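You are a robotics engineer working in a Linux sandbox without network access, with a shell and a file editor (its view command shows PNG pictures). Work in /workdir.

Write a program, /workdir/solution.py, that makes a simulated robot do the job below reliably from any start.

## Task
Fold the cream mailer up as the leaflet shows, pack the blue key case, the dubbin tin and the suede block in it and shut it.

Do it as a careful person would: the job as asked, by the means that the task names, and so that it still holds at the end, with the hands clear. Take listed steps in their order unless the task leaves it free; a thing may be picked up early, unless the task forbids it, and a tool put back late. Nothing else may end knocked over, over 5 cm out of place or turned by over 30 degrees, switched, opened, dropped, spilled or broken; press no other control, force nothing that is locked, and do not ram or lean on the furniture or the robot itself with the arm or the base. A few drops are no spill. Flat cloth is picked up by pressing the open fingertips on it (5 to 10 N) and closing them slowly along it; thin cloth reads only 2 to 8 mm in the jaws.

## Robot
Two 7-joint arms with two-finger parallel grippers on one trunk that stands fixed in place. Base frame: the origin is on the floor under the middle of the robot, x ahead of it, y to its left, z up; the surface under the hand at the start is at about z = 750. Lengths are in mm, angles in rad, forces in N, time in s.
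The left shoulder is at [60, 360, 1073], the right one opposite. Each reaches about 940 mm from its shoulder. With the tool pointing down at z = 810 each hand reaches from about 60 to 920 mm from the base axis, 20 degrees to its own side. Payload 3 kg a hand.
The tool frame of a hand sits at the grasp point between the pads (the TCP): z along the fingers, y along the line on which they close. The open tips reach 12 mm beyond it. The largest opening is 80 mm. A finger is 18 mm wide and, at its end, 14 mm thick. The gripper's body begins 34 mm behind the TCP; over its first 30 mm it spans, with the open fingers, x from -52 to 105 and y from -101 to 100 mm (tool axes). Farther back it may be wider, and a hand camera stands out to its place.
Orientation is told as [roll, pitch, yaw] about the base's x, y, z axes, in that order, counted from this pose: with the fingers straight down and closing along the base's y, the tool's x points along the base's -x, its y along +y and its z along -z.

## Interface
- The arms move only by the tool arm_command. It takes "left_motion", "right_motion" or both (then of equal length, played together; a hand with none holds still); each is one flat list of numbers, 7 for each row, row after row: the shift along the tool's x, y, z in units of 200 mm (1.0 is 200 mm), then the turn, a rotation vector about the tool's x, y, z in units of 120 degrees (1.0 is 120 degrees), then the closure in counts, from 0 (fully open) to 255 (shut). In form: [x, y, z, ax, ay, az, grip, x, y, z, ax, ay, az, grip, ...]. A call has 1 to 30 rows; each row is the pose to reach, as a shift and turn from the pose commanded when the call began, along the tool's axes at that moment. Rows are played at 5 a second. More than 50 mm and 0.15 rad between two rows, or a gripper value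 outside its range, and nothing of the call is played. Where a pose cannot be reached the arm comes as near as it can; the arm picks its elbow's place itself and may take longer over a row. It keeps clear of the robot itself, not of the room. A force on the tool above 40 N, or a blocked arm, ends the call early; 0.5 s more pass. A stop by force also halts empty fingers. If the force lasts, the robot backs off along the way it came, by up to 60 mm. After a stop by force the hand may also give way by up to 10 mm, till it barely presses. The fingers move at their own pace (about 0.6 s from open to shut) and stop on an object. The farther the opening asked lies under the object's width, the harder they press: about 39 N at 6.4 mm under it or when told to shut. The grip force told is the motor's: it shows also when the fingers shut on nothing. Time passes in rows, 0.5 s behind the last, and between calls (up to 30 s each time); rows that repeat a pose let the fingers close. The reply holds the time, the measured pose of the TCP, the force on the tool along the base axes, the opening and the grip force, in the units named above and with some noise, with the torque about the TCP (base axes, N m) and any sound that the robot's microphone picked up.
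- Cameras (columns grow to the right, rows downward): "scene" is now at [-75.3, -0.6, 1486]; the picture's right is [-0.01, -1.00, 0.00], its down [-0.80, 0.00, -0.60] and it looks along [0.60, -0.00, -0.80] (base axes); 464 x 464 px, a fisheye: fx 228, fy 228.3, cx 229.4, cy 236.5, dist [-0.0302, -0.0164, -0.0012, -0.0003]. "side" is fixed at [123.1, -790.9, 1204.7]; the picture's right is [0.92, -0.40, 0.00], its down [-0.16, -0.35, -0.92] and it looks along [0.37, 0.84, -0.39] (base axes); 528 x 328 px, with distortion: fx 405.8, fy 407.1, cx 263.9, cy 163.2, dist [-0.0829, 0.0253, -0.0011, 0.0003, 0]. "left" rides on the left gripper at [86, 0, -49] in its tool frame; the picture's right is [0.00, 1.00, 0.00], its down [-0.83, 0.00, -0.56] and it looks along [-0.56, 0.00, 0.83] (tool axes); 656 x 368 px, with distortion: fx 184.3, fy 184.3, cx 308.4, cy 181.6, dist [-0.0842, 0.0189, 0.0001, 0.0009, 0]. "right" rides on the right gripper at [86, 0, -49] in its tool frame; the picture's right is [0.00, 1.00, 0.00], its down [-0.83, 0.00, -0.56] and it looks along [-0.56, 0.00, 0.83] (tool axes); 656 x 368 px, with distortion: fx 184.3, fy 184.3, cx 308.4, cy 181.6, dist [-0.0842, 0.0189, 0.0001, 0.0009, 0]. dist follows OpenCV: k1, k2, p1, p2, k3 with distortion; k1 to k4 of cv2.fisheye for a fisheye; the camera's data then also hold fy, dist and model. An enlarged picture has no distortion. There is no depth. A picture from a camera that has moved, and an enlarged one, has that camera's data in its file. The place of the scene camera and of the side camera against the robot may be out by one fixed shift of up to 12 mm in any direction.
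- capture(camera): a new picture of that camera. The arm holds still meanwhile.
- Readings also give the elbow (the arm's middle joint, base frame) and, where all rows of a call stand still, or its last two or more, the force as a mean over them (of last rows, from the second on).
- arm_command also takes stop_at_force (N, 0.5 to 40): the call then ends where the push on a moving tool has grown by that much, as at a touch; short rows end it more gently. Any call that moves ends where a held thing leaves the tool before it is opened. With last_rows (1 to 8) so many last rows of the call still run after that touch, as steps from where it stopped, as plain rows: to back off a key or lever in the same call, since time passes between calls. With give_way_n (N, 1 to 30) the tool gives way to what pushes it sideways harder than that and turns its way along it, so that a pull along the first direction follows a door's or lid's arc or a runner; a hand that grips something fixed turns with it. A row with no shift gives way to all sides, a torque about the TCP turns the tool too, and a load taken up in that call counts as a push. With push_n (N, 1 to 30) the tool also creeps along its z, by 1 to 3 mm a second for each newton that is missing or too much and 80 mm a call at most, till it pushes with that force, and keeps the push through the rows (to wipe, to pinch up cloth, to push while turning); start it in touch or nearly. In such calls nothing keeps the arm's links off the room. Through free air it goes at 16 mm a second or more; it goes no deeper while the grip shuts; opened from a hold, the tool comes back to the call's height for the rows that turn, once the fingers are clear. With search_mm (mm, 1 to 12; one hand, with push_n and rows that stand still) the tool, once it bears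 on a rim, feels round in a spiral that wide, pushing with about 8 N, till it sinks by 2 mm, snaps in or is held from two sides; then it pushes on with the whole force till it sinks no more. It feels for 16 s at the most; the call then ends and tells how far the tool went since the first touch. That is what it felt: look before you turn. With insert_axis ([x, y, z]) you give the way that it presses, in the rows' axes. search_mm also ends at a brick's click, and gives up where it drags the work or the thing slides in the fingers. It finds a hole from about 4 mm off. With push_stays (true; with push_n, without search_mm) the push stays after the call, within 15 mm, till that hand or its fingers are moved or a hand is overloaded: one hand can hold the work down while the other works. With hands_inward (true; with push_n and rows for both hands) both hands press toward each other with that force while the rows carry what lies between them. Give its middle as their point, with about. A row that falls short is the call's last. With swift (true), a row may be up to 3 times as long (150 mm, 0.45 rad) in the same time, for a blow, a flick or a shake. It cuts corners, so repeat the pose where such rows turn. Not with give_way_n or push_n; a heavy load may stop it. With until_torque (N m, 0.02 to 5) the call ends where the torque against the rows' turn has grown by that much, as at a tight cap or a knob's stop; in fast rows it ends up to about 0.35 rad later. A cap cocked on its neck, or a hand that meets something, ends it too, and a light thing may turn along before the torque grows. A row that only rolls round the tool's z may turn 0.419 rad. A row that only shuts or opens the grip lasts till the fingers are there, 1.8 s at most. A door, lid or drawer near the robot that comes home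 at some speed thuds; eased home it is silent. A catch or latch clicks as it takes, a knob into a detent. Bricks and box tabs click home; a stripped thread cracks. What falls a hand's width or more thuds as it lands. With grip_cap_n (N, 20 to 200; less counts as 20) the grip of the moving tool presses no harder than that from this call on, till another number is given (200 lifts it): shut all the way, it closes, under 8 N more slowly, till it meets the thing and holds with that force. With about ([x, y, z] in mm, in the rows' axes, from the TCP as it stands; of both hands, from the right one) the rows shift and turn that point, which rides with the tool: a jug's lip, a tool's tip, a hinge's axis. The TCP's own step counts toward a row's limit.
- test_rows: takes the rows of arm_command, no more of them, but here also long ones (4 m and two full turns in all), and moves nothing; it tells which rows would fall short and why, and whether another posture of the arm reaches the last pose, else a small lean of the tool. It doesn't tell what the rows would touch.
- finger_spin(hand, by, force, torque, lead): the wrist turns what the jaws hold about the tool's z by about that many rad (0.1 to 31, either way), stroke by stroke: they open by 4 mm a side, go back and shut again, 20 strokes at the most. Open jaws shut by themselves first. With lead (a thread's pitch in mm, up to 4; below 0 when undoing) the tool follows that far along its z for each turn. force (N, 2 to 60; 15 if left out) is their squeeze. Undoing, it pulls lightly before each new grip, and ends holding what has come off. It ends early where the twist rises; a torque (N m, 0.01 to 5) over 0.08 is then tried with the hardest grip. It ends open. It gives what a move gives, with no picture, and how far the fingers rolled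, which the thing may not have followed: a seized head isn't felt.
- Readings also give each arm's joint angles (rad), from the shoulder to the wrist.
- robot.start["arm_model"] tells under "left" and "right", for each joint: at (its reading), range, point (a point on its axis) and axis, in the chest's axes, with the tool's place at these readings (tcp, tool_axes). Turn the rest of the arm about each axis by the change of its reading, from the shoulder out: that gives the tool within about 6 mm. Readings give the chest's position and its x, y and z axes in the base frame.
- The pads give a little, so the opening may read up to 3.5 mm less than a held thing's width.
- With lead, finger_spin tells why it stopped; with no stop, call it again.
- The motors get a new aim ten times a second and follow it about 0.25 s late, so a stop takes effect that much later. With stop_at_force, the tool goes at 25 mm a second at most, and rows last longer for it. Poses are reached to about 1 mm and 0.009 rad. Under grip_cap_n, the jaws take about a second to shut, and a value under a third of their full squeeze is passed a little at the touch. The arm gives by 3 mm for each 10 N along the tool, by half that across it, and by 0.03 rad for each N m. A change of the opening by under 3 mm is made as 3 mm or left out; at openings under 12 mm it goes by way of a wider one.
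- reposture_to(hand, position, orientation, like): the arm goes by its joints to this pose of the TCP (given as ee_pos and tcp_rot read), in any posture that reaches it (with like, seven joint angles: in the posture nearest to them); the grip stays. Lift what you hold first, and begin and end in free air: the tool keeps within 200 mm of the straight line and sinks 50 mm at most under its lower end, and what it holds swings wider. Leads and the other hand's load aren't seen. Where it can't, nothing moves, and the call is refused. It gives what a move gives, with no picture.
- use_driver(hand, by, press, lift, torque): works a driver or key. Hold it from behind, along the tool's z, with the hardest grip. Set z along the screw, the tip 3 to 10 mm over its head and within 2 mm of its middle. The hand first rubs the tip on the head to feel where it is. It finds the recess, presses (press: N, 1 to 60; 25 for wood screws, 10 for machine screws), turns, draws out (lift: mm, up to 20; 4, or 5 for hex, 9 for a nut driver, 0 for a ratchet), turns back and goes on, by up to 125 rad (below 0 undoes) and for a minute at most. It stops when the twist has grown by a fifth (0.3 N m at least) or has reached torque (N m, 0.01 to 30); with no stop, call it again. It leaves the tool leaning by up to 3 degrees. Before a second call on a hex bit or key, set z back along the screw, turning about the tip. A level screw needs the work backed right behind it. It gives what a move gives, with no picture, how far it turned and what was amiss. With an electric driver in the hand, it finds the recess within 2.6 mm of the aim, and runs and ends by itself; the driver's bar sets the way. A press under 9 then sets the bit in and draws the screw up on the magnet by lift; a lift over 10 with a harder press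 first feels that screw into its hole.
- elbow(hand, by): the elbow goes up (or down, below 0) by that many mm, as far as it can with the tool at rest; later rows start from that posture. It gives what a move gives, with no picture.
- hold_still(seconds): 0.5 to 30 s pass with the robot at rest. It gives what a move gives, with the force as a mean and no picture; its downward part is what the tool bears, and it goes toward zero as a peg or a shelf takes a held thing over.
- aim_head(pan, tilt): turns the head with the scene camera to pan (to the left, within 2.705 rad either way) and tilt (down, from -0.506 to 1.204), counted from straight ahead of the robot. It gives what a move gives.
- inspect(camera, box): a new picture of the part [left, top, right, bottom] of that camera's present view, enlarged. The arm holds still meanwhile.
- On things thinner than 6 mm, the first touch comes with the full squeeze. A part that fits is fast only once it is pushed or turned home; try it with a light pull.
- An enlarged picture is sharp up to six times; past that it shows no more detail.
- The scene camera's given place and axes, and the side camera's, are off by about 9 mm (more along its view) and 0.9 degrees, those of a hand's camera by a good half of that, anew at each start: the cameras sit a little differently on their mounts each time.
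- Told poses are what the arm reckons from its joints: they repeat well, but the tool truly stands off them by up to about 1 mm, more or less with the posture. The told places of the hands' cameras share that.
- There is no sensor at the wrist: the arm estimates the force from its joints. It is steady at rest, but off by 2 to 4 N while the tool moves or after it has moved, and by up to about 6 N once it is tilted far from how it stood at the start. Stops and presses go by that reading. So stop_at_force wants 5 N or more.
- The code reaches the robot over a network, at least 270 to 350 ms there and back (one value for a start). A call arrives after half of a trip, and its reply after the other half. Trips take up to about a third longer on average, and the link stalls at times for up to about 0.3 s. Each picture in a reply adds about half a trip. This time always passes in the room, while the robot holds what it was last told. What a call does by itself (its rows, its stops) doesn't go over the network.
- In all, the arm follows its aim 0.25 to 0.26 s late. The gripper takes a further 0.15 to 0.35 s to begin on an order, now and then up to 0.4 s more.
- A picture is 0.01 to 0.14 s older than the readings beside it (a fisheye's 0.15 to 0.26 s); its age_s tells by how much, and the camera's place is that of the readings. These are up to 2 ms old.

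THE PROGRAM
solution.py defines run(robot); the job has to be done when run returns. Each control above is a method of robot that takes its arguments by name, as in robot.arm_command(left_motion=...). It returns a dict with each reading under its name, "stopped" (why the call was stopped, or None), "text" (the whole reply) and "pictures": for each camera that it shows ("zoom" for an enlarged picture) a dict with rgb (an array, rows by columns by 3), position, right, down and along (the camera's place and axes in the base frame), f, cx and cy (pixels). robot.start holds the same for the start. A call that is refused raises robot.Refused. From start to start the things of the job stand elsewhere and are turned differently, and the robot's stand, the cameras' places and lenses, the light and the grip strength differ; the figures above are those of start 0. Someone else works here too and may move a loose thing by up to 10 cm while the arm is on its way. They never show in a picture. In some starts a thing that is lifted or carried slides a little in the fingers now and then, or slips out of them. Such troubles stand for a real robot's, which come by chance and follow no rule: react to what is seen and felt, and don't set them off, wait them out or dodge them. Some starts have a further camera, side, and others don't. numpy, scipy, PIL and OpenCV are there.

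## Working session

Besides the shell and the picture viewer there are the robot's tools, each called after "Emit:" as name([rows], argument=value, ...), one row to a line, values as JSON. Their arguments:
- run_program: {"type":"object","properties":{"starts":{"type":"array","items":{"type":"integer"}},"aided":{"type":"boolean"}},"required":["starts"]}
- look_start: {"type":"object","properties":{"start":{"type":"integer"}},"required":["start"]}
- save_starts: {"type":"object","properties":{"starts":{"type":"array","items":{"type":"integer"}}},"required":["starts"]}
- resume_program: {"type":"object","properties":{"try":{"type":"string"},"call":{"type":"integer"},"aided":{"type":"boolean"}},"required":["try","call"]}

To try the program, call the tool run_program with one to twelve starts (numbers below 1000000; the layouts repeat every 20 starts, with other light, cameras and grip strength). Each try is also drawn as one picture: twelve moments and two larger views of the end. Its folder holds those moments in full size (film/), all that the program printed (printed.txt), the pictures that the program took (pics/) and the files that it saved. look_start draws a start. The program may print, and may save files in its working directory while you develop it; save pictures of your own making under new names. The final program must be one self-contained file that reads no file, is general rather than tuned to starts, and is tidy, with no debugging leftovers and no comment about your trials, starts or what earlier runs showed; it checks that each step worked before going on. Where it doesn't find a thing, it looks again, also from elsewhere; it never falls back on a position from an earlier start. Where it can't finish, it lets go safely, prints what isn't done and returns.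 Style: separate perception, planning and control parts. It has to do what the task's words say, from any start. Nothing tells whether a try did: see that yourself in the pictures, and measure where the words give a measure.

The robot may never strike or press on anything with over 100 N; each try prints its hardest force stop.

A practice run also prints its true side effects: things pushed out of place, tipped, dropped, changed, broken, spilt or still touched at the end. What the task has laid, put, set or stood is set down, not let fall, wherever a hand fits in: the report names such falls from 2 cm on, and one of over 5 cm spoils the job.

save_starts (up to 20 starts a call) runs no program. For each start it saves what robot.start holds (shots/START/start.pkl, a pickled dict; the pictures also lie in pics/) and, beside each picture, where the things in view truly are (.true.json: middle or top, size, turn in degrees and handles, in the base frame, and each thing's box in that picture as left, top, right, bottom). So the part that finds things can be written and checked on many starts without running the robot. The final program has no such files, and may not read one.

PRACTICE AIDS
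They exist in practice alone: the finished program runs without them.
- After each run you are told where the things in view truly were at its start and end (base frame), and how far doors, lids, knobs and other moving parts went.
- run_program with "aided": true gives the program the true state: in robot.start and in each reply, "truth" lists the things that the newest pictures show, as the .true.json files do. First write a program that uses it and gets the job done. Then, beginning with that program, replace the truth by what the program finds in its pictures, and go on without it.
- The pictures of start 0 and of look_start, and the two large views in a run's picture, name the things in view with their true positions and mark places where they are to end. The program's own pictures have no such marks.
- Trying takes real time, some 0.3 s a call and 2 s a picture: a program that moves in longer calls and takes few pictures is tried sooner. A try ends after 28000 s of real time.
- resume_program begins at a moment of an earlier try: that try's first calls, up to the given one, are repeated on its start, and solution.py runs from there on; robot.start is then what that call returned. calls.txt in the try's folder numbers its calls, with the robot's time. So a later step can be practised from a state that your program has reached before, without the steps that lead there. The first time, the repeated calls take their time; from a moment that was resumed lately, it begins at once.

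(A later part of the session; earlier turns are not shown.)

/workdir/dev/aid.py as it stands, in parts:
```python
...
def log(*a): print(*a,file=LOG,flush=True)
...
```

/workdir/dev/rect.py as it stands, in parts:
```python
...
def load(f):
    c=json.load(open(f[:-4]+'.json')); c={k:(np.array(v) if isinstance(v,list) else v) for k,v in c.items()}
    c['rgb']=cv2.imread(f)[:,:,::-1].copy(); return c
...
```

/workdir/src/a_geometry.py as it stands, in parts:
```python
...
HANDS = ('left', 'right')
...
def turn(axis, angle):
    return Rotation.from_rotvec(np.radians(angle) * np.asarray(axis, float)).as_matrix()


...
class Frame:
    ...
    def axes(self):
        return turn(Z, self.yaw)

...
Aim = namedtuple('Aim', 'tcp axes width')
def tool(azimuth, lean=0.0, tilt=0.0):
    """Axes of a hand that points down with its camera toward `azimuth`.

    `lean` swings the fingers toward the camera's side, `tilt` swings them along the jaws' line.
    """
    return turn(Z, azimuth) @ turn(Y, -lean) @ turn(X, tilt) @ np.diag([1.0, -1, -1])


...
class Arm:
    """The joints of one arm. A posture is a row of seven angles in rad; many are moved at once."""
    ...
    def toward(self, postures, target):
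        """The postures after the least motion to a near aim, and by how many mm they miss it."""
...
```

```bash
cd /workdir; cat > dev/calls.py <<'E'
import pickle,glob,sys,re
exec(''.join(open(f).read() for f in ('/workdir/src/a_geometry.py','/workdir/src/c_planning.py')))
np.set_printoptions(precision=0,suppress=True,linewidth=200)
ST=pickle.load(open('/workdir/shots/17/start.pkl','rb')); A={h:Arm(ST['arm_model'][h],ST['chest position']) for h in HANDS}
def calls(d):
    f=open(d+'/calls.pkl','rb')
    while True:
        try: yield pickle.load(f)
        except EOFError: return
def aims(kw,told,h):
    p,R,_=told[h]; return [Aim(p+R@r[:3]*200,R@Rotation.from_rotvec(r[3:6]*120,degrees=True).as_matrix(),80*(1-r[6]/255)) for r in np.reshape(kw[h+'_motion'],(-1,7))]
E
cat > /tmp/t.py <<'E'
exec(open('/workdir/dev/calls.py').read())
errs=[]
for d in sorted(glob.glob('runs/045_*'))[:6]:
    for n,name,kw,told,q0,r in calls(d):
        if name!='arm_command' or r['stopped'] or 'out of reach' in r['text']: continue
        for h in HANDS:
            if h+'_motion' not in kw: continue
            q=q0[h][None]
            for a in aims(kw,told,h): q,e=A[h].toward(q,a)
            q1=np.array(r[h+'_joint angles']); er=np.degrees(np.abs(q[0]-q1)).max(); errs.append(er)
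            if er>14: print(d[-2:],n,h[0],np.degrees(q0[h]),np.degrees(q[0]),np.degrees(q1))
print(np.percentile(errs,[50,80,90,95,99]),len(errs))
E
python3 /tmp/t.py | tail -22
```

```text
22 25 l [  90.  -70. -109.  146.  -95.   63.  -89.] [  75.  -66. -110.  162. -102.   61.  -34.] [ 144.  -16. -164.  163.  -74.    5.  -37.]
23 94 l [ 83. -63. -57. 131. -38.  83. -47.] [ 83. -60. -98. 162. -78.  52. -50.] [ 87. -26. -94. 166. -47.  23. -69.]
23 96 r [ -28.  -28.   25.  132.   28.   76. -103.] [-34. -58. 113. 134.  49.  25. -42.] [ 28.  25.  43. 131. -78.  48.  42.]
24 96 r [ -48.  -34.   40.  131.   36.   82. -111.] [-20. -72. 108. 146.  79.  34. -64.] [-27. -55. 112. 148.  63.  19. -56.]
24 213 l [ -40.  -31.   35.  132.   33.   79. -107.] [-26. -77.  99. 141.  72.  58.  48.] [-29. -58. 103. 143.  57.  42.  55.]
26 104 l [ 82. -62. -57. 131. -37.  83. -47.] [ 87. -55. -97. 167. -80.  46. -40.] [ 85. -19. -82. 173. -37.  15. -66.]
26 106 r [ -40.  -30.   35.  131.   32.   79. -107.] [-19. -69. 108. 142.  68.  34. -52.] [-24. -55. 111. 144.  51.  23. -41.]
26 173 r [-104.  -47.  126.  124.   88.   62. -144.] [-82. -54. 125. 117.  73.  36.  -7.] [-98. -41. 142. 119.  53.  22.   3.]
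26 174 r [-98. -41. 142. 119.  53.  22.   3.] [-97.  -4. 132. 146.   6.  31.   0.] [-63. -20. 101. 144.  34.  37. -20.]
26 260 l [ 43.  16. -13. 142.  48.  21. -13.] [ 53.  23. -21. 141.  25.  20.  10.] [ 38.  21.  -8. 141.  10.  18.  22.]
29 106 r [ -40.  -31.   35.  132.   32.   79. -107.] [-38. -67. 111. 128.  61.  30. -52.] [ 24.  30.  44. 126. -81.  49.  39.]
29 201 l [ 91. -75. -57. 130. -47.  91. -39.] [  95.  -49.  -89.  165. -106.   48.   94.] [ 73.  -5. -63. 162. -99.   8. 107.]
29 202 l [ 73.  -5. -63. 162. -99.   8. 107.] [  37.   19.  -17.  145. -149.    5.  170.] [ -54.   35.   61.  155. -122.   34.  116.]
29 203 l [ -54.   35.   61.  155. -122.   34.  116.] [  28.   35.  -16.  122. -131.  -30.  151.] [-47.  43.  56. 144. -69.  21.  67.]
29 264 l [ 29.  14.  -5. 145.  43.  21. -16.] [ 40.  20. -14. 144.  17.  17.  10.] [ 25.  19.  -2. 145.   3.  16.  20.]
[ 1.  2.  2.  3. 32.] 820
```

```bash
cd /workdir; cat >> dev/calls.py <<'E'
import cv2
def skel(h,q):
    a=A[h]; R=np.eye(3); t=np.zeros(3); P=[]
    for i in range(7):
        p=R@a.points[i]+t; R=R@cv2.Rodrigues(a.axes[i]*(q[i]-a.zero[i]))[0]; t=p-R@a.points[i]; P.append(p)
    T=R@a.tool_axes; tcp=R@a.tcp+t
    return np.array(P),tcp,T
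def pts(h,q):
    P,tcp,T=skel(h,q); u=np.linspace(0,1,9)[:,None]
    return dict(up=P[0]+u*(P[2]-P[0]),elb=P[3][None],fore=P[3]+u*(P[4]-P[3]),wr=P[4]+u*(tcp+T@(0,0,-207)-P[4]),fl=tcp+(np.array([0,0,-207])+u*(0,0,100))@T.T,palm=tcp+(np.array([0,-70,-67])+u*(0,140,0))@T.T,cam=tcp+np.array([[80,0,-60]])@T.T)
E
cat > /tmp/t.py <<'E'
exec(open('/workdir/dev/calls.py').read())
from scipy.spatial.distance import cdist
low={}; seen=set()
for d in sorted(glob.glob('runs/045_*')):
    for n,name,kw,told,q0,r in calls(d):
        L,R=(pts(h,r[h+'_joint angles']) for h in HANDS); D={(a,b):cdist(L[a],R[b]).min() for a in L for b in R}
        for k,v in D.items(): kk=tuple(sorted(k)); low[kk]=min(low.get(kk,999),v)
        if 'meet the other' in r['text'] and not re.search(r'row 1: the arm',r['text']): print(d[-2:],n,' '.join('%s-%s %.0f'%(*k,v) for k,v in sorted(D.items(),key=lambda x:x[1])[:4]),'| elbows',L['elb'][0],R['elb'][0])
        if "robot's body" in r['text']:
            h=[h for h in HANDS if h+'_motion' in kw][0]; print(d[-2:],n,'BODY',h[0],np.degrees(r[h+'_joint angles']),*skel(h,r[h+'_joint angles'])[0][[2,3,4,6]])
print({k:round(v) for k,v in low.items() if v<230})
E
python3 /tmp/t.py | cut -c1-900
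```

```text
20 75 fore-wr 142 fore-fl 142 wr-fl 150 wr-wr 157 | elbows [  62.  133. 1307.] [ -90. -149. 1272.]
20 104 fore-palm 151 wr-palm 151 fore-fl 197 wr-fl 197 | elbows [  62.  132. 1307.] [ 155. -305. 1380.]
22 26 BODY l [ 130.   -8. -146.  169.  -46.    6.  -60.] [  87.  392. 1386.] [ 166.  414. 1377.] [ 280.  416. 1001.] [356. 372. 894.]
22 99 BODY r [-17. -91. 109. 142.  93.  49. -66.] [-241. -265. 1067.] [-217. -191. 1039.] [112.   1. 945.] [237.  37. 898.]
22 101 BODY r [-10. -96. 102. 146.  89.  59. -63.] [-249. -304. 1041.] [-233. -225. 1024.] [ 88.  -2. 992.] [212.  37. 943.]
22 108 BODY r [-18. -90. 110. 142.  93.  47. -66.] [-241. -264. 1072.] [-218. -190. 1044.] [110.   1. 943.] [236.  38. 897.]
22 110 BODY r [-10. -97. 103. 146.  89.  59. -62.] [-249. -308. 1036.] [-234. -229. 1018.] [ 86.  -3. 989.] [210.  37. 942.]
22 118 BODY r [ -9. -98. 101. 147.  89.  61. -62.] [-249. -311. 1027.] [-234. -231. 1011.] [ 85.  -3. 997.] [209.  37. 950.]
24 162 palm-palm 172 fl-palm 179 wr-palm 214 fore-palm 217 | elbows [ 249.  275. 1325.] [ 153. -131. 1287.]
24 204 palm-palm 138 palm-fl 140 palm-wr 179 palm-fore 182 | elbows [ 109.  109. 1276.] [ 255. -299. 1328.]
24 224 palm-palm 161 palm-fl 162 palm-wr 191 palm-fore 192 | elbows [   7.   58. 1185.] [ 254. -296. 1327.]
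24 234 palm-palm 159 palm-fl 167 palm-wr 205 palm-fore 215 | elbows [  55.   46. 1162.] [ 254. -297. 1327.]
30 119 fore-wr 137 fore-fl 137 wr-fl 151 wr-wr 159 | elbows [  58.  120. 1294.] [ -59. -149. 1292.]
30 130 fore-wr 130 fore-fl 130 fore-palm 134 wr-palm 157 | elbows [  58.  120. 1294.] [-206. -266. 1238.]
37 94 fore-fl 150 wr-fl 150 fore-wr 157 wr-wr 157 | elbows [ 166.  236. 1356.] [-173. -187. 1223.]
37 133 fore-palm 155 wr-palm 155 fl-palm 198 wr-fl 199 | elbows [ 164.  238. 1358.] [  93. -317. 1395.]
37 145 fore-palm 164 wr-palm 164 fl-palm 193 wr-fl 215 | elbows [ 164.  238. 1358.] [ 115. -300. 1389.]
37 157 fore-palm 164 wr-palm 164 fl-palm 194 wr-fl 216 | elbows [ 164.  238. 1358.] [ 115. -302. 1390.]
38 101 fore-fl 155 wr-fl 155 fore-wr 159 wr-wr 161 | elbows [ 225.  284. 1344.] [ -12.  -85. 1233.]
38 130 fore-palm 158 wr-palm 158 fore-fl 201 wr-fl 201 | elbows [ 225.  285. 1344.] [ 192. -222. 1338.]
38 142 fore-palm 156 wr-palm 156 fore-fl 199 wr-fl 199 | elbows [ 225.  285. 1344.] [ 175. -207. 1337.]
38 154 fore-palm 157 wr-palm 157 fore-fl 199 wr-fl 199 | elbows [ 225.  285. 1344.] [ 168. -201. 1337.]
39 131 palm-palm 162 fl-palm 184 fl-fl 190 wr-fl 191 | elbows [ 235.  293. 1340.] [ 166. -174. 1319.]
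{('elb', 'wr'): 211, ('elb', 'fl'): 211, ('fore', 'fore'): 193, ('fore', 'wr'): 130, ('fl', 'fore'): 130, ('fore', 'palm'): 134, ('cam', 'fore'): 225, ('wr', 'wr'): 156, ('fl', 'wr'): 149, ('palm', 'wr'): 147, ('cam', 'wr'): 222, ('fl', 'fl'): 186, ('fl', 'palm'): 139, ('cam', 'fl'): 166, ('palm', 'palm'): 116, ('cam', 'palm'): 153}
```

```bash
cd /workdir; cat > /tmp/t.py <<'E'
exec(open('/workdir/dev/calls.py').read())
for d,ns in (('38',(101,130)),('24',(162,204)),('39',(131,)),('29',(110,))):
    for n,name,kw,told,q0,r in calls('runs/045_start'+d):
        if n in ns:
            for h in HANDS:
                P,tcp,T=skel(h,r[h+'_joint angles']); print(d,n,h[0],np.degrees(r[h+'_joint angles']),*P[[3,4,6]],tcp,T[:,0].round(1)*10,T[:,2].round(1)*10)
E
python3 /tmp/t.py; grep -E "hold_flat|crease" runs/045_start38/log.txt | cut -c1-120 | head -4;  grep -E "hold_flat|crease" runs/044_start17/log.txt | cut -c1-120 | head -4
```

```text
38 101 l [  29.   19.   -9.  151.   56.   16. -139.] [ 225.  284. 1344.] [371. 251. 981.] [438. 282. 864.] [434. 265. 766.] [ 3. 10. -2.] [ -0.  -2. -10.]
38 101 r [-61. -52. 119. 123.  63.  39. -73.] [ -12.  -85. 1233.] [ 269.   70. 1006.] [371.  98. 917.] [389.  98. 818.] [  0. -10.  -0.] [  2.   0. -10.]
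38 130 l [  29.   19.   -9.  151.   55.   16. -140.] [ 225.  285. 1344.] [371. 252. 981.] [439. 283. 864.] [434. 266. 766.] [ 3. 10. -2.] [ -0.  -2. -10.]
38 130 r [ 45.  21.   3. 108.  -1.  51. -42.] [ 192. -222. 1338.] [ 425.   39. 1159.] [ 483.  105. 1052.] [482. 105. 952.] [ -0. -10.  -0.] [ -0.   0. -10.]
24 162 l [  25.   25.   -3.  140.   37.   18. -120.] [ 249.  275. 1325.] [420. 214. 977.] [500. 217. 864.] [495. 201. 766.] [ 3.  9. -2.] [ -0.  -2. -10.]
24 162 r [-100.  -37.  143.  126.   55.   20.  -10.] [ 153. -131. 1287.] [391. -40. 988.] [497. -34. 899.] [515. -25. 801.] [-10.  -1.  -2.] [  2.   1. -10.]
24 204 l [-88. -40. 137. 126.  54.  22.  10.] [ 109.  109. 1276.] [350.   0. 985.] [456. -17. 898.] [476. -22. 800.] [-10.  -1.  -2.] [  2.  -1. -10.]
24 204 r [  15.   24.    5.  141.   32.   16. -116.] [ 255. -299. 1328.] [ 416. -226.  977.] [ 498. -223.  865.] [ 494. -206.  767.] [ 3. -9. -2.] [ -0.   2. -10.]
39 131 l [  17.   20.    8.  150.   40.   11. -120.] [ 235.  293. 1340.] [361. 215. 977.] [442. 219. 864.] [437. 203. 766.] [ 3. 10. -2.] [ -0.  -2. -10.]
39 131 r [-113.  -27.  161.  128.   19.   27.  -59.] [ 166. -174. 1319.] [ 356.  -14. 1015.] [430.  36. 909.] [430.  36. 809.] [  1. -10.  -0.] [  0.   0. -10.]
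29 110 l [  96.  -66. -113.  150.  -89.   51.  -49.] [ 165.  653. 1172.] [383. 404. 960.] [425. 313. 864.] [420. 296. 766.] [ 3.  9. -2.] [ -0.  -2. -10.]
29 110 r [  6.  51.  50. 110. -54.  47.  -3.] [ 330. -266. 1230.] [ 414.   42. 1001.] [418. 129. 894.] [417. 129. 794.] [ -0. -10.   0.] [ -0.  -0. -10.]
#97 196s hold_flat:1450 L(-200.9 -2.1 71.3)(0 -1 0) w70.0 | (-0 -0 2) y0 t0 F=59 
#98 199s hold_flat:1451 L(-199.6 -1.9 4.5)(0 -4 21) w70.3 | (-0 -0 2) y0 t0 F=59 
#100 206s crease:1477 L(-199.6 -1.8 4.5)(1 -4 21) w70.0 R(-34.1 -78.6 88.2)(-0 1 0) w29.7 | (-0 -0 2) y0 t0 F=59 
#101 209s crease:1478 L(-199.6 -1.7 4.5)(1 -3 20) w70.0 R(-35.0 -46.7 56.6)(-1 -2 -2) w30.1 | (-0 -0 3) y0 t0 F=85 lO=-1
#77 150s hold_flat:1291 L(-201.7 0.2 5.8)(-0 -4 24) w70.2 | (0 0 2) y-0 t0 F=59 
#78 153s crease:1314 L(-201.7 0.2 5.8)(0 -4 23) w70.2 R(-34.4 -77.9 89.7)(-2 2 -0) w30.5 | (0 0 2) y-0 t0 F=59 
#79 157s crease:1315 L(-201.7 0.3 5.8)(0 -4 24) w70.2 R(-35.7 -10.9 43.4)(-1 0 3) w30.8 | (0 0 1) y-0 t0 F=127 
#80 158s crease:1316 L(-201.7 0.3 5.8)(-0 -4 24) w70.2 R(-35.6 -4.9 38.5)(-1 -1 2) w31.1 | (0 0 1) y-0 t0 F=135 
```

```bash
cd /workdir; f(){ grep -E "lever|look" runs/045_start$1/log.txt | sed -E 's/L\([^)]*\)\([^)]*\) w[0-9.]+ (j[0-9]:[0-9] )?R/R/; s/the force on the tool.*//; s/look 0.1s at//; s/ (l|r)[A-Za-z]=-?[0-9]+//g' | cut -c1-110; }; echo 34; f 34 | head -36; echo 31; f 31 | tail -34 | head -24
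```

```text
34
== STEP 0 look the table over (call 0)
   look 0.0s at (530.0 -0.4 66.8) 
#52 109s lever:1406 R(-34.1 -77.1 2.2)(-5 1 15) w79.8 | (-0 1 1) y0 t0  
#53 110s lever:1408 R(-34.1 -77.1 1.7)(-9 3 23) w80.1 | (-0 1 1) y0 t0  
#54 117s lever:1409 R(-33.4 -77.5 1.6)(-7 2 23) w78.4 | (0 0 1) y0 t0  
#55 119s lever:1411 R(-32.7 -72.8 19.1)(-6 2 20) w66.5 | (1 -3 1) y0 t0  
#56 122s lever:1412 R(15.0 -67.7 150.1)(-2 -1 -2) w78.4 | (-0 1 1) y-1 t0  
   look 0.0s at (529.4 -0.2 66.1) 
#60 129s lever:1406 R(-35.0 -75.2 1.9)(-6 1 14) w78.8 | (1 3 1) y-0 t0  
#61 130s lever:1408 R(-34.8 -75.5 1.7)(-9 3 22) w79.1 | (1 3 1) y-0 t0  
#62 132s lever:1409 R(-34.1 -75.7 1.6)(-6 2 21) w77.0 | (1 3 1) y-0 t0  
#63 135s lever:1411 R(-33.5 -70.2 18.3)(-7 2 21) w65.5 | (2 1 1) y-0 t0  
#64 137s lever:1412 R(14.5 -66.0 150.9)(0 2 -2) w78.0 | (1 3 2) y-0 t0  
   look 0.0s at (526.8 2.2 66.0) 
#68 145s lever:1406 R(-33.1 -76.2 1.9)(-4 0 16) w78.0 | (-0 2 1) y-0 t0  
#69 146s lever:1408 R(-33.1 -76.4 1.6)(-6 2 23) w78.4 | (-0 2 1) y-0 t0  
#70 147s lever:1409 R(-32.6 -75.9 1.9)(1 3 3) w78.0 | (0 4 1) y-0 t0  !! stopped in row 1 (right hand): 
    (523.2 4.0 66.0) 
#77 159s lever:1406 R(-33.4 -76.2 2.1)(-6 2 18) w78.4 | (1 2 1) y0 t0  
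#78 160s lever:1408 R(-33.3 -76.4 1.9)(-6 2 21) w78.4 | (1 2 1) y0 t0  
#79 167s lever:1409 R(-33.0 -76.1 1.8)(-6 2 21) w77.3 | (1 2 1) y0 t0  
#80 169s lever:1411 R(-31.9 -72.0 19.1)(-1 2 18) w65.5 | (3 -1 1) y0 t0 F=2 
#81 172s lever:1412 R(15.2 -66.5 149.7)(-0 -1 -2) w77.7 | (1 3 2) y0 t0 F=2 
   look 0.0s at (521.2 6.0 66.0) F=2
#85 179s lever:1406 R(-33.6 -76.6 2.1)(-6 2 17) w78.0 | (0 2 1) y0 t0 F=2 
#86 181s lever:1408 R(-33.5 -76.6 1.8)(-6 1 20) w78.0 | (0 2 1) y0 t0 F=2 
#87 183s lever:1409 R(-33.0 -76.9 2.0)(-5 3 21) w75.6 | (1 2 1) y0 t0 F=2 
#88 186s lever:1411 R(-32.8 -73.1 20.1)(-4 -0 20) w69.6 | (1 2 1) y0 t0 F=33 
#89 188s lever:1412 R(15.0 -66.4 150.0)(-2 0 -1) w78.4 | (1 4 1) y0 t0 F=11 
   look 0.0s at (518.4 7.6 65.7) F=11
#93 196s lever:1406 R(-33.7 -76.3 3.9)(-5 1 17) w78.4 | (-0 1 1) y-1 t0 F=11 
#94 197s lever:1408 R(-33.5 -76.3 3.4)(-6 1 23) w78.4 | (-0 1 1) y-1 t0 F=11 
#95 198s lever:1409 R(-33.1 -76.4 3.4)(-1 1 2) w77.3 | (-1 5 1) y0 t0 F=12 !! stopped in row 1 (right hand): 
    (513.8 8.8 65.7) F=12
31
#133 275s lever:1408 R(-20.0 245.5 2.2)(5 -0 19) w72.5 | (0 -0 2) y0 t0 T=1 
#134 277s lever:1409 R(-20.1 246.0 2.4)(6 -3 20) w70.8 | (0 -0 2) y0 t0 T=1 
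#135 279s lever:1411 R(-21.1 243.2 19.0)(3 3 19) w62.0 | (0 1 2) y0 t0  
#136 282s lever:1412 R(30.2 237.8 150.0)(1 -2 2) w77.8 | (0 -0 2) y-1 t0 F=79 
   look 0.0s at (438.6 0.5 -89.7) F=79
#140 289s lever:1406 R(-19.4 244.7 2.2)(6 -3 14) w72.5 | (0 -1 2) y-0 t0  
#141 290s lever:1408 R(-19.5 244.8 1.8)(7 -4 20) w72.5 | (0 -1 2) y-0 t0  
#142 292s lever:1409 R(-20.0 245.8 2.0)(8 -2 21) w69.8 | (0 -1 2) y-0 t0 T=1 
#143 295s lever:1411 R(-21.8 239.8 17.7)(3 -3 21) w59.2 | (0 1 2) y1 t0  
#144 298s lever:1412 R(28.5 237.4 150.4)(1 -1 -1) w78.5 | (0 0 2) y1 t0 F=79 
   look 0.0s at (439.3 0.5 -89.2) F=79
#148 305s lever:1406 R(-19.4 245.2 2.2)(6 -1 18) w73.0 | (0 -0 2) y-1 t0 T=1 
#149 307s lever:1408 R(-19.5 245.2 2.0)(5 -2 21) w73.0 | (0 -0 2) y-1 t0 T=1 
#150 308s lever:1409 R(-19.3 246.4 2.4)(6 -1 20) w69.8 | (0 -0 2) y-1 t0 T=1 
#151 311s lever:1411 R(-19.2 245.2 18.9)(6 9 17) w61.0 | (0 -2 2) y-1 t0  
#152 313s lever:1412 R(30.1 236.3 149.0)(3 -3 2) w78.0 | (0 -3 2) y-1 t0 F=79 
   look 0.0s at (436.4 0.5 -90.3) F=79
#156 320s lever:1406 R(-19.6 245.3 2.4)(8 1 15) w72.5 | (0 -0 2) y0 t0  
#157 321s lever:1408 R(-19.7 245.4 2.2)(8 -0 20) w72.5 | (0 -0 2) y0 t0  
#158 324s lever:1409 R(-19.6 246.4 2.3)(7 3 21) w69.8 | (0 -0 2) y0 t0  
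#159 327s lever:1411 R(-21.9 240.6 18.0)(4 -3 17) w58.5 | (0 3 2) y0 t0  
#160 329s lever:1412 R(30.4 237.1 149.1)(2 1 1) w78.0 | (0 2 2) y0 t0 F=79 
   look 0.0s at (437.7 0.2 -90.1) F=79
#164 336s lever:1406 R(-19.7 245.2 2.2)(7 0 14) w72.5 | (0 -1 2) y0 t0  
```

```bash
cd /workdir; grep -hE "^def |^ *#|\"\"\"" dev/ops*.py | cut -c1-150 | head -50; head -c 900 dev/e1.py; for r in 002 003 004 005 006 007; do echo "== $r"; head -c 500 runs/${r}_*/printed.txt; done
```

```text
def hp(H,az,r,t,n=0,dz=0):
def hold(b,h,p,az,lean=-8,w=70,depth=6,z0=70):
def up(b,h,dz=90):
def joints(b):
def tent(b,B,L,A,camaz=0,r=38):
def pry(b,h,H,az,L,camaz,w0,w1,tilt=36,tag='',z0=90,depth=6,more=4,t0=0,gap=6,steps=None):
def unpry(b,h):
def at(b,h,p,R,w=None,off=(0,0,12)):
def up(b,h,dz=90):
def joints(b):
def press(b,h,p,az,lean=-8,w=70,depth=6,z0=70):
def carry(b,h,xy,yaw,v=25):
def ang(b,n): return b.th[n]['now']
def pry(b,h,H,az,L,camaz,t0,tilt,z0=60,depth=6,more=2,gap=6,a=15):
def e3(a): return np.array([0,np.cos(D(a)),np.sin(D(a))])
def chain(B,L,T,s):
def back(b,h,t0,x=-40):
def fpt(t,r): return np.array([0,-56.5,1.5])+r*e3(180-t)+1.5*e3(270-t)
def front(b,h,t0,x=35):
def item(b,n):
def park(b,h,n,xy):
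def hook(b,h,x,t0,camaz=0):
def carry(b,h,xy,yaw,v=120,lift=2):
def overF(b,h,x):
def pinchF(b,h,x,t,camaz=0,lean=0,zt=30):
def letgo(b,h,w=40,dz=100):
def turnF(b,h,ts):
def overF(b,h,x,t0):
def mo(s,az,lean=0,side=0): return ori(az,lean,side) if s>0 else ori(180-az,lean,-side)
def earpt(t,a,r,hh,front):
def backear(b,h,s,tB,amax=155):
def frontear(b,h,s,tF,amax=160):
def wallpt(O,T,I,r):
def holdF(b,h,s,t,x=-60,lean=-30,zt=36):
def roll(b,h,g,s,y=-10,stop=None):
def eartop(t,a,r=38):
def squareB(b,h,s,tB,a):
def wallP(b,s,y=-10):
def raiseO(b,h,g,s,back=True):
def vpress(b,g,s,lean=86):
def rollI(b,h,s,again=True):
def vpress(b,g,s,lean=88):
def vpress(b,g,s,lean=87):
def rollI(b,h,s,again=True):
def pack(b,h,n,xy):
def flap(b,h,H,e,n,R,a0,amax,r=27,beta=0):
def lidpt(s,L=0,B=88.7): return np.array([0,56.5,1.5])+60.8*e3(B)+s*e3(B+L)
def wing(b,h,s):
def unwing(b,h,s):
def vee(b,L,T,phi,x=-30,r=25,extra=0):
def run(robot):
    b=Bot(robot); b.snap('scene',r=330); b.frame_flat(); b.snap('scene',at=(100,-60,0),r=100)
    b.move(left=[b.P((-80,-80,120),ori(-90,0,-15))+(0,)],right=[b.P((200,-82,120),ori(-90))+(60,)])
    RL=ori(180,-20)
    b.move(left=[b.P((-70,-80,10),RL,(9,0,12))])
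    b.move(left=[b.P((-70,-80,-1.5),RL,(9,0,12))],v=30); b.show('hold')
    R=ori(-90,0,-4); off=(0,-30,12); y=-85
    b.move(right=[b.P((152,y,25),R,off),b.P((146,y,3),R,off),b.P((146,y,1.2),R,off)])
    b.move(right=[b.P((139,y,1.2),R,off)]); b.show('in')
    def arc(t,r=49,dz=0):
        return b.P((90+r*np.cos(D(t))+1.5*np.sin(D(t)),y,1.2+r*np.sin(D(t))-dz),R,off)
    t0=0
    for t1 in (20,30,40,50):
        b.move(right=[arc(t,48.5,t/30) for t in np.arange(t0+5,t1+1,5)]); t0=t1; b.show('arc %d'%t1,'r')
    b.move(right=[b.P((160,y,45),R,off)]); b.show('rel','r')
    R=ori(0,-20); off=(-9,0,12)
    b.move(rig== 002
4.13 times; it has an f, cx and cy of its own
position [-7.530e+01 -5.000e-01  1.486e+03]
right [-0.0057 -1.      0.    ]
down [-0.8009  0.0046 -0.5988]
along [ 0.5988 -0.0034 -0.8009]
f 942.6
cx 156.6
cy 534.5
age_s 0.197
rgb (464, 464, 3)
position [-7.530e+01 -5.000e-01  1.486e+03]
right [-0.0057 -1.      0.    ]
down [-0.8009  0.0045 -0.5988]
along [ 0.5988 -0.0034 -0.8009]
f 705.8
cx 265.2
cy 193.8
age_s 0.194
rgb (464, 464, 3)
[{'name': 'cream mailer', 'centre': [408.0, 44.0, 751.0], 'size'== 003
== 004
1.7864739894866943 time_s: 22.5
left_ee_pos: [400.0, 400.2, 1049.9]
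left_tcp_rot: [0.0, 0.002, -0.002]
left_contact_force: [0.3, -0.5, 0.6]
left_mean force: [0.33, -0.47, 0.68]
left_wrist_torque: [0.04, -0.01, 0.1]
left_grip_width: 80.0
left_finger_force: 0.0
left_joint angles: [-0.079, -0.63, -0.037, 2.723, -0.026, 1.051, -0.098]
left_elbow: [-59.0, 354.1, 1376.9]
right_ee_pos: [450.1, -199.9, 900.0]
right_tcp_rot: [0.002, 0.004, 1.045]
right_contact_force: [-0.6, -0.4, -1.0]
right_mean force: == 005
  0.0            [403.   3.   1.] y-91 t0  | L [499.  184.4 241.7] [0. 0. 0.] R [ 614.5 -319.   282. ] [0. 0. 0.]
frame [402.8   2.8 750. ] -90.61
  6.8 above      [-0.2  0.2  1. ] y-91 t0  | L [ 19.8 -79.3  15.7] [-0.4 -0.4  0. ] R [156.3 -84.9  10. ] [1.4 0.7 1.3]
  8.8 touch      [-0.2  0.2  1. ] y-91 t0  | L [ 19.6 -79.4  15.8] [ 0.  -0.2 -0.2] R [156.4 -85.1   1.2] [0.1 1.1 1.3]
None
  9.9 up         [-0.2  0.2  1. ] y-91 t0  | L [ 19.6 -79.3  15.8] [ 0.  -0.2 -0.1] R [156.1 -85.2   3.3] [0== 006
  0.0            [403.   3.   1.] y-91 t0  | L [499.  184.4 241.7] [0. 0. 0.] R [ 614.5 -319.   282. ] [0. 0. 0.]
frame [402.8   2.8 750. ] -90.61
  !! right err 12.7 None ['right hand out of reach, approached as far as the arm can: row 4 (row 4: the arm would meet the other arm; short by 12.0 mm and 0.0 rad)', 'the left forearm leant on something, up to 5 N']
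  9.2 above      [-0.2  0.2  1. ] y-91 t0  | L [ 28.1 -79.4  12.2] [-1.1 -0.1 -0.9] R [164.1 -84.9  14.8] [0.7 0.6 0.1]
 10.5 z 3        == 007
  0.0            [403.   3.   1.] y-91 t0  | L [499.  184.4 241.7] [0. 0. 0.] R [ 614.5 -319.   282. ] [0. 0. 0.]
frame [402.8   2.8 750. ] -90.61
  8.4 hold       [-0.2  0.2  2. ] y-91 t0  | L [-62.1 -79.3   6. ] [-4.   1.3 13.8] R [250.3 -82.2 119.8] [0.3 0.5 0. ]
 12.1 back face  [-0.2  0.2  2. ] y-91 t0  | L [-62.1 -79.3   6. ] [-2.8  2.1 11.8] R [160.3 -85.4   0.7] [-1.4  0.7  1.5]
 13.3 in         [-0.2 -0.8  2. ] y-91 t0  | L [-62.3 -79.5   6. ] [-4.3  1.4 13.8] R [155.3 -85.7   0.8] [ 7.
```

```bash
cd /workdir; cat > /tmp/t.py <<'E'
import re,glob
for d in sorted(glob.glob('runs/04[45]_*')):
    L=open(d+'/log.txt').read().split('\n'); out=[]; on=False; stop=''; w=[]
    for l in L:
        if ' lever:' in l:
            on=True; stop+='!' if '40 N' in l else ''; m=re.findall(r'[LR]\((\S+) (\S+) (\S+)\)\((\S+) (\S+) (\S+)\) w(\S+)',l); m=[x for x in m if abs(float(x[0]))<100]
            if m: w.append(m[0]); 
        elif on and 'look' in l:
            tk=float(w[0][1])>100; a=re.search(r' T=(\d+)' if tk else r' F=(\d+)',l); out.append('%s%s%s'%('T' if tk else 'F',a[1] if a else 0,stop)); on=False; stop=''; w=[]
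    print(d[5:],*out)
E
python3 /tmp/t.py
```

```text
044_start0 F11! F11 F23
044_start1 F12 F24 T13 T25
044_start14 F0 F0! F12 F24 T0 T7 T24
044_start17 F8 F23 T0 T0 T3 T20
045_start20 F11 F24 T11 T24
045_start22 F11 F23
045_start23 F10 F22! T2 T13 T24
045_start24 F0! F11! F23 T7 T23
045_start26 F11! F23 T9 T24
045_start29 F11 F23 T6 T23
045_start30 F3 F19 F22
045_start31 F0 F0 F6 F7! F22 T0 T0 T0 T0 T0! T0
045_start34 F0 F0 F0! F2 F11 F12!
045_start37 F11 F23 T2! T14 T24
045_start38 F12 F24! T12 T20
045_start39 F2! F13 F13! F22
```

```bash
cd /workdir; cat > /tmp/t.py <<'E'
exec(open('/workdir/dev/calls.py').read())
for d in sorted(glob.glob('runs/045_*')):
    L=open(d+'/log.txt').read().split('\n'); C={c[0]:c for c in calls(d)}
    for i,l in enumerate(L):
        if ' lever:1409' in l:
            n=int(l[1:].split()[0]); _,_,kw,told,q0,r=C[n]; h=[h for h in HANDS if h+'_motion' in kw][0]; r0=C[n-1][5]
            m=[x for x in re.findall(r'[LR]\((\S+) (\S+) (\S+)\)',l) if abs(float(x[0]))<100][0]; tk=float(m[1])>100
            looks=[x for x in L[i:i+12] if 'look' in x][0]; prev=[x for x in L[:i] if 'look' in x][-1]; g=lambda x:(re.search(r' T=(\d+)' if tk else r' F=(\d+)',x) or [0,0])[1]
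            if int(g(prev))>4: continue
            yaw=float(re.search(r'\(\S+ \S+ (\S+)\)',prev)[1]); out=turn(Z,yaw)@(Y if tk else -Y); o=''
            for rr in (r0,r):
                R=Rotation.from_euler('xyz',rr[h+'_tcp_rot']).as_matrix()@tool(180); p=np.array(rr[h+'_ee_pos']); w=rr[h+'_grip_width']; sg=np.sign(R[:,1]@out)
                z=[(p+R@(0,s*sg*w/2,12))[2]-750 for s in (1,-1)]; F=np.array(rr[h+'_contact_force']); Tq=np.array(rr[h+'_wrist_torque'])@np.cross(out,Z)
                o+=' | ze %.1f zp %.1f Fz %.0f Fo %.0f Tq %.2f w %.1f gf %.0f'%(*z,F[2],F@out,Tq,w,rr[h+'_finger_force'])
            print(d[-2:],'T' if tk else 'F','%s>%2s'%(g(prev),g(looks)),o,'side %.1f'%np.degrees(np.arcsin(R[2,0])),'%.0fs'%(r['time_s']-r0['time_s']),'!' if r['stopped'] else '')
E
python3 /tmp/t.py
```

```text
20 F 0>11  | ze 1.2 zp 3.0 Fz 22 Fo 7 Tq -0.69 w 79.8 gf 0 | ze 1.0 zp 3.0 Fz 22 Fo 7 Tq -0.72 w 79.2 gf 18 side -0.4 6s 
20 T 0>11  | ze 1.0 zp 2.8 Fz 21 Fo -2 Tq -1.01 w 72.5 gf 2 | ze 1.2 zp 2.8 Fz 22 Fo 0 Tq -0.81 w 69.9 gf 11 side -0.2 2s 
22 F 0>11  | ze 0.8 zp 3.0 Fz 24 Fo 6 Tq -0.53 w 79.6 gf 0 | ze 0.8 zp 3.0 Fz 26 Fo 6 Tq -0.45 w 79.0 gf 16 side -0.1 6s 
23 F 0>10  | ze 0.8 zp 2.8 Fz 22 Fo 2 Tq -0.78 w 79.7 gf 0 | ze 0.7 zp 2.9 Fz 21 Fo 1 Tq -0.81 w 76.3 gf 11 side -0.3 2s 
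23 T 0> 2  | ze 1.8 zp 2.8 Fz 22 Fo 1 Tq -1.07 w 72.5 gf 2 | ze 1.9 zp 2.7 Fz 22 Fo 3 Tq -0.98 w 70.1 gf 14 side -0.2 3s 
23 T 2>13  | ze 1.3 zp 2.9 Fz 21 Fo -1 Tq -1.04 w 72.7 gf 2 | ze 1.7 zp 2.9 Fz 22 Fo 1 Tq -0.81 w 69.4 gf 11 side -0.2 3s 
24 F 0> 0  | ze 1.1 zp 2.7 Fz 22 Fo 6 Tq -0.98 w 79.4 gf 0 | ze 1.3 zp 2.7 Fz 21 Fo 6 Tq -0.91 w 78.0 gf 18 side 0.2 6s 
24 F 0>11  | ze 0.9 zp 2.7 Fz 22 Fo 6 Tq -0.91 w 79.7 gf 0 | ze 1.4 zp 2.6 Fz 21 Fo 5 Tq -0.90 w 77.5 gf 17 side 0.1 6s 
24 T 0> 7  | ze 1.6 zp 2.9 Fz 21 Fo -3 Tq -0.75 w 72.2 gf 2 | ze 1.8 zp 3.0 Fz 21 Fo -1 Tq -0.68 w 70.1 gf 10 side 0.0 2s 
26 F 0>11  | ze 1.0 zp 3.0 Fz 23 Fo 8 Tq -0.72 w 79.4 gf 0 | ze 0.9 zp 2.9 Fz 22 Fo 6 Tq -0.77 w 79.0 gf 17 side 0.1 6s 
26 T 0> 9  | ze 1.4 zp 3.0 Fz 23 Fo -3 Tq -0.89 w 72.4 gf 2 | ze 1.3 zp 3.1 Fz 23 Fo -2 Tq -0.82 w 71.5 gf 12 side -0.1 7s 
29 F 0>11  | ze 0.5 zp 2.5 Fz 24 Fo -1 Tq -0.65 w 79.9 gf 0 | ze 0.5 zp 2.5 Fz 22 Fo -1 Tq -0.68 w 78.5 gf 11 side -0.2 6s 
29 T 0> 6  | ze 2.8 zp 3.8 Fz 20 Fo -3 Tq -0.81 w 72.1 gf 1 | ze 2.9 zp 3.9 Fz 21 Fo -3 Tq -0.84 w 71.7 gf 10 side -0.1 7s 
30 F 0> 3  | ze 1.2 zp 3.2 Fz 23 Fo 9 Tq -0.79 w 79.5 gf 0 | ze 1.2 zp 3.2 Fz 23 Fo 8 Tq -0.77 w 78.9 gf 17 side 0.0 6s 
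30 F 3>19  | ze 1.0 zp 3.2 Fz 23 Fo 9 Tq -0.85 w 78.6 gf 0 | ze 1.0 zp 3.2 Fz 23 Fo 7 Tq -0.84 w 78.3 gf 14 side 0.3 6s 
31 F 0> 0  | ze 0.8 zp 2.8 Fz 22 Fo 6 Tq -0.69 w 79.5 gf 0 | ze 1.0 zp 2.8 Fz 22 Fo 6 Tq -1.00 w 78.0 gf 15 side -0.0 6s 
31 F 0> 0  | ze 0.2 zp 2.4 Fz 22 Fo 6 Tq -1.12 w 78.2 gf 0 | ze 0.2 zp 2.4 Fz 22 Fo 6 Tq -0.88 w 77.2 gf 11 side 0.2 2s 
31 F 0> 6  | ze 0.5 zp 2.5 Fz 22 Fo 5 Tq -1.01 w 77.8 gf 0 | ze 0.5 zp 2.5 Fz 22 Fo 6 Tq -1.10 w 77.2 gf 12 side 0.3 6s 
31 T 0> 0  | ze 1.7 zp 2.7 Fz 19 Fo -0 Tq -0.93 w 72.5 gf 1 | ze 2.0 zp 2.8 Fz 20 Fo -3 Tq -0.80 w 70.8 gf 12 side 0.0 2s 
31 T 0> 0  | ze 1.1 zp 2.5 Fz 20 Fo -4 Tq -0.76 w 72.5 gf 2 | ze 1.4 zp 2.6 Fz 21 Fo -2 Tq -0.71 w 69.8 gf 9 side -0.1 2s 
31 T 0> 0  | ze 1.6 zp 2.4 Fz 21 Fo -2 Tq -0.77 w 73.0 gf 2 | ze 2.2 zp 2.6 Fz 20 Fo -1 Tq -0.68 w 69.8 gf 8 side -0.3 2s 
31 T 0> 0  | ze 1.7 zp 2.7 Fz 20 Fo -0 Tq -0.93 w 72.5 gf 1 | ze 1.9 zp 2.7 Fz 21 Fo 3 Tq -0.90 w 69.8 gf 8 side -0.4 3s 
31 T 0> 0  | ze 1.2 zp 2.4 Fz 20 Fo -2 Tq -0.73 w 72.5 gf 2 | ze 2.0 zp 2.6 Fz 20 Fo 0 Tq -0.55 w 69.5 gf 9 side -0.3 2s 
31 T 0> 0  | ze 1.3 zp 2.7 Fz 20 Fo -3 Tq -0.60 w 72.5 gf 2 | ze 1.8 zp 2.6 Fz 19 Fo -1 Tq -0.44 w 70.8 gf 12 side -0.2 2s 
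34 F 0> 0  | ze 0.7 zp 2.7 Fz 23 Fo -3 Tq -0.80 w 80.1 gf 0 | ze 0.6 zp 2.6 Fz 23 Fo -2 Tq -1.00 w 78.4 gf 11 side -0.3 7s 
34 F 0> 0  | ze 0.7 zp 2.7 Fz 22 Fo -3 Tq -0.89 w 79.1 gf 2 | ze 0.6 zp 2.6 Fz 21 Fo -2 Tq -0.74 w 77.0 gf 9 side -0.3 2s 
34 F 0> 0  | ze 0.6 zp 2.6 Fz 23 Fo -2 Tq -0.80 w 78.4 gf 1 | ze 0.7 zp 3.2 Fz 3 Fo -3 Tq 0.15 w 78.0 gf 0 side -0.4 1s !
34 F 0> 2  | ze 1.0 zp 2.8 Fz 21 Fo -2 Tq -0.69 w 78.4 gf 2 | ze 0.8 zp 2.8 Fz 21 Fo -2 Tq -0.69 w 77.3 gf 8 side -0.3 6s 
34 F 2>11  | ze 0.9 zp 2.7 Fz 20 Fo -1 Tq -0.75 w 78.0 gf 1 | ze 1.4 zp 2.6 Fz 21 Fo -3 Tq -0.70 w 75.6 gf 6 side -0.3 2s 
37 F 0>11  | ze 1.0 zp 3.2 Fz 21 Fo 6 Tq -0.89 w 79.9 gf 0 | ze 0.9 zp 3.1 Fz 21 Fo 5 Tq -1.00 w 79.2 gf 16 side 0.1 6s 
37 T 0> 2  | ze 1.6 zp 3.2 Fz 21 Fo 1 Tq -0.72 w 72.9 gf 3 | ze 1.6 zp 3.2 Fz 21 Fo 2 Tq -0.75 w 72.5 gf 15 side -0.1 6s 
37 T 2>14  | ze 1.2 zp 3.0 Fz 22 Fo -0 Tq -1.05 w 72.5 gf 2 | ze 1.3 zp 3.1 Fz 23 Fo -1 Tq -0.96 w 71.8 gf 12 side -0.3 6s 
38 F 0>12  | ze 0.6 zp 3.0 Fz 23 Fo 7 Tq -0.69 w 79.8 gf 0 | ze 0.5 zp 3.1 Fz 23 Fo 4 Tq -0.67 w 79.1 gf 19 side -0.1 6s 
38 T 0>12  | ze 0.5 zp 2.1 Fz 20 Fo -2 Tq -1.21 w 72.8 gf 3 | ze 1.2 zp 2.0 Fz 20 Fo 1 Tq -1.07 w 69.6 gf 9 side -0.2 2s 
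39 F 0> 2  | ze 1.5 zp 3.3 Fz 21 Fo -2 Tq -1.38 w 80.0 gf 0 | ze 1.7 zp 3.1 Fz 21 Fo -1 Tq -1.41 w 78.4 gf 13 side -0.3 6s 
39 F 2>13  | ze 1.3 zp 3.3 Fz 22 Fo -4 Tq -1.30 w 80.0 gf 0 | ze 1.7 zp 3.3 Fz 21 Fo -4 Tq -1.25 w 78.4 gf 13 side -0.2 6s 
```

```bash
cd /workdir; cat > /tmp/t.py <<'E'
exec(open('/workdir/dev/calls.py').read())
k=0
for d in sorted(glob.glob('runs/045_*')):
    for n,name,kw,told,q0,r in calls(d):
        if r['stopped'] and '40 N' in r['stopped']:
            k+=1
            if k==1 or (d[-2:],n)==('34',70): print(d[-2:],n,r['stopped'],[l for l in r['text'].split('\n') if not re.match(r'(left|right)_|chest|head|time',l)][1:])
E
python3 /tmp/t.py | cut -c1-900; sed -n '/STEP 5/,/FAILED/p' runs/045_start23/log.txt | sed -n '8,22p' | cut -c1-200
```

```text
20 135 stopped in row 4 (right hand): the force on the tool passed its limit at 40 N (the readings are from after the stop); the commanded pose is now the measured one ['stops so far: 1, the hardest at 40 N', 'stopped in row 4 (right hand): the force on the tool passed its limit at 40 N (the readings are from after the stop); the commanded pose is now the measured one']
34 70 stopped in row 1 (right hand): the force on the tool passed its limit at 40 N (the readings are from after the stop); the commanded pose is now the measured one ['stops so far: 1, the hardest at 40 N', 'stopped in row 1 (right hand): the force on the tool passed its limit at 40 N (the readings are from after the stop); the commanded pose is now the measured one']
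#219 465s raise_flat_wall:1545 R(216.4 -9.9 44.3)(-0 -1 1) w0.0 | (-3 0 21) y-0 t12 B=68 F=89 lO=11 lb=78 lf=85 rf=85 
#220 466s raise_flat_wall:1546 L(-60.5 -56.0 38.9)(-2 -2 1) w2.9 R(205.3 -9.6 44.2)(1 -1 0) w0.0 | (-2 0 2) y-0 t0 B=68 F=90 lb=78 lf=85 rI=8 rO=19 rT=9 rb=78 rf=85 
#221 469s raise_flat_wall:1548 R(95.4 -10.0 105.6)(1 0 2) w0.0 | (-1 0 2) y-0 t0 F=89 lb=78 lf=85 rI=5 rO=89 rT=6 rb=89 rf=89 
#222 472s roll:1578 R(250.8 -20.1 159.4)(-2 -1 1) w0.0 | (-1 0 2) y-0 t0 B=68 F=89 lb=78 lf=85 rI=1 rT=1 rf=85 
#223 475s leave_front:1535 L(-110.0 -56.2 124.5)(1 -1 0) w55.4 | (-1 0 1) y-0 t0 F=80 lb=78 lf=85 rI=1 rT=1 
#224 478s stand_by:1137 L(-218.0 -13.5 388.5)(-0 0 -2) w79.4 | (-1 0 1) y-0 t0 B=68 F=80 T=25 rI=1 rO=41 rT=1 rb=78 rf=85 
#225 481s stand_by:1137 R(378.3 -12.2 388.0)(-2 -0 0) w79.7 | (-1 0 1) y-0 t0 T=25 lb=78 lf=85 rI=1 rT=1 
   look 0.1s at (493.0 81.9 -90.0) B=68 F=80 T=25 lb=78 lf=85 rO=41 rb=78 rf=85
#230 488s roll:1583 L(-199.7 -39.3 199.2)(-1 -2 0) w79.4 | (-0 0 1) y0 t0 B=68 F=80 T=25 lb=78 lf=85 rf=85 
#231 493s roll:1584 L(-87.6 -0.3 76.4)(-0 -2 -1) w79.4 | (-0 0 1) y0 t0 B=68 F=80 T=25 lb=78 lf=85 rf=85 
#232 496s roll:1586 L(-88.2 0.1 68.6)(0 -1 7) w40.1 | (-0 0 1) y0 t0 B=83 F=84 T=25 lb=78 lf=85 rf=85 
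#233 497s roll:1587 L(-87.8 0.0 68.6)(-1 0 11) w39.8 | (-0 0 1) y0 t0 B=84 F=84 T=25 lb=78 lf=86 rf=85 
#234 501s roll:1588 L(-87.5 0.3 68.4)(-1 1 10) w39.8 R(250.0 -19.5 159.8)(0 -1 3) w0.0 | (-0 0 1) y0 t0 B=83 F=84 lb=79 lf=86 rI=1 rT=1 
#235 505s roll:1589 L(-87.7 0.2 68.3)(-1 1 10) w39.8 R(94.5 -9.3 106.4)(1 -2 1) w0.0 | (-0 0 2) y0 t0 lb=79 lf=86 rI=5 rO=90 rT=6 rb=90 rf=90 
#236 507s roll_and_lock:1552 L(-86.9 0.1 68.4)(0 0 10) w39.8 R(80.9 -9.3 64.7)(-1 -2 4) w52.3 | (-0 0 1) y0 t0 lb=80 lf=87 rI=11 rO=90 rT=69 rb=89 rf=89 
```

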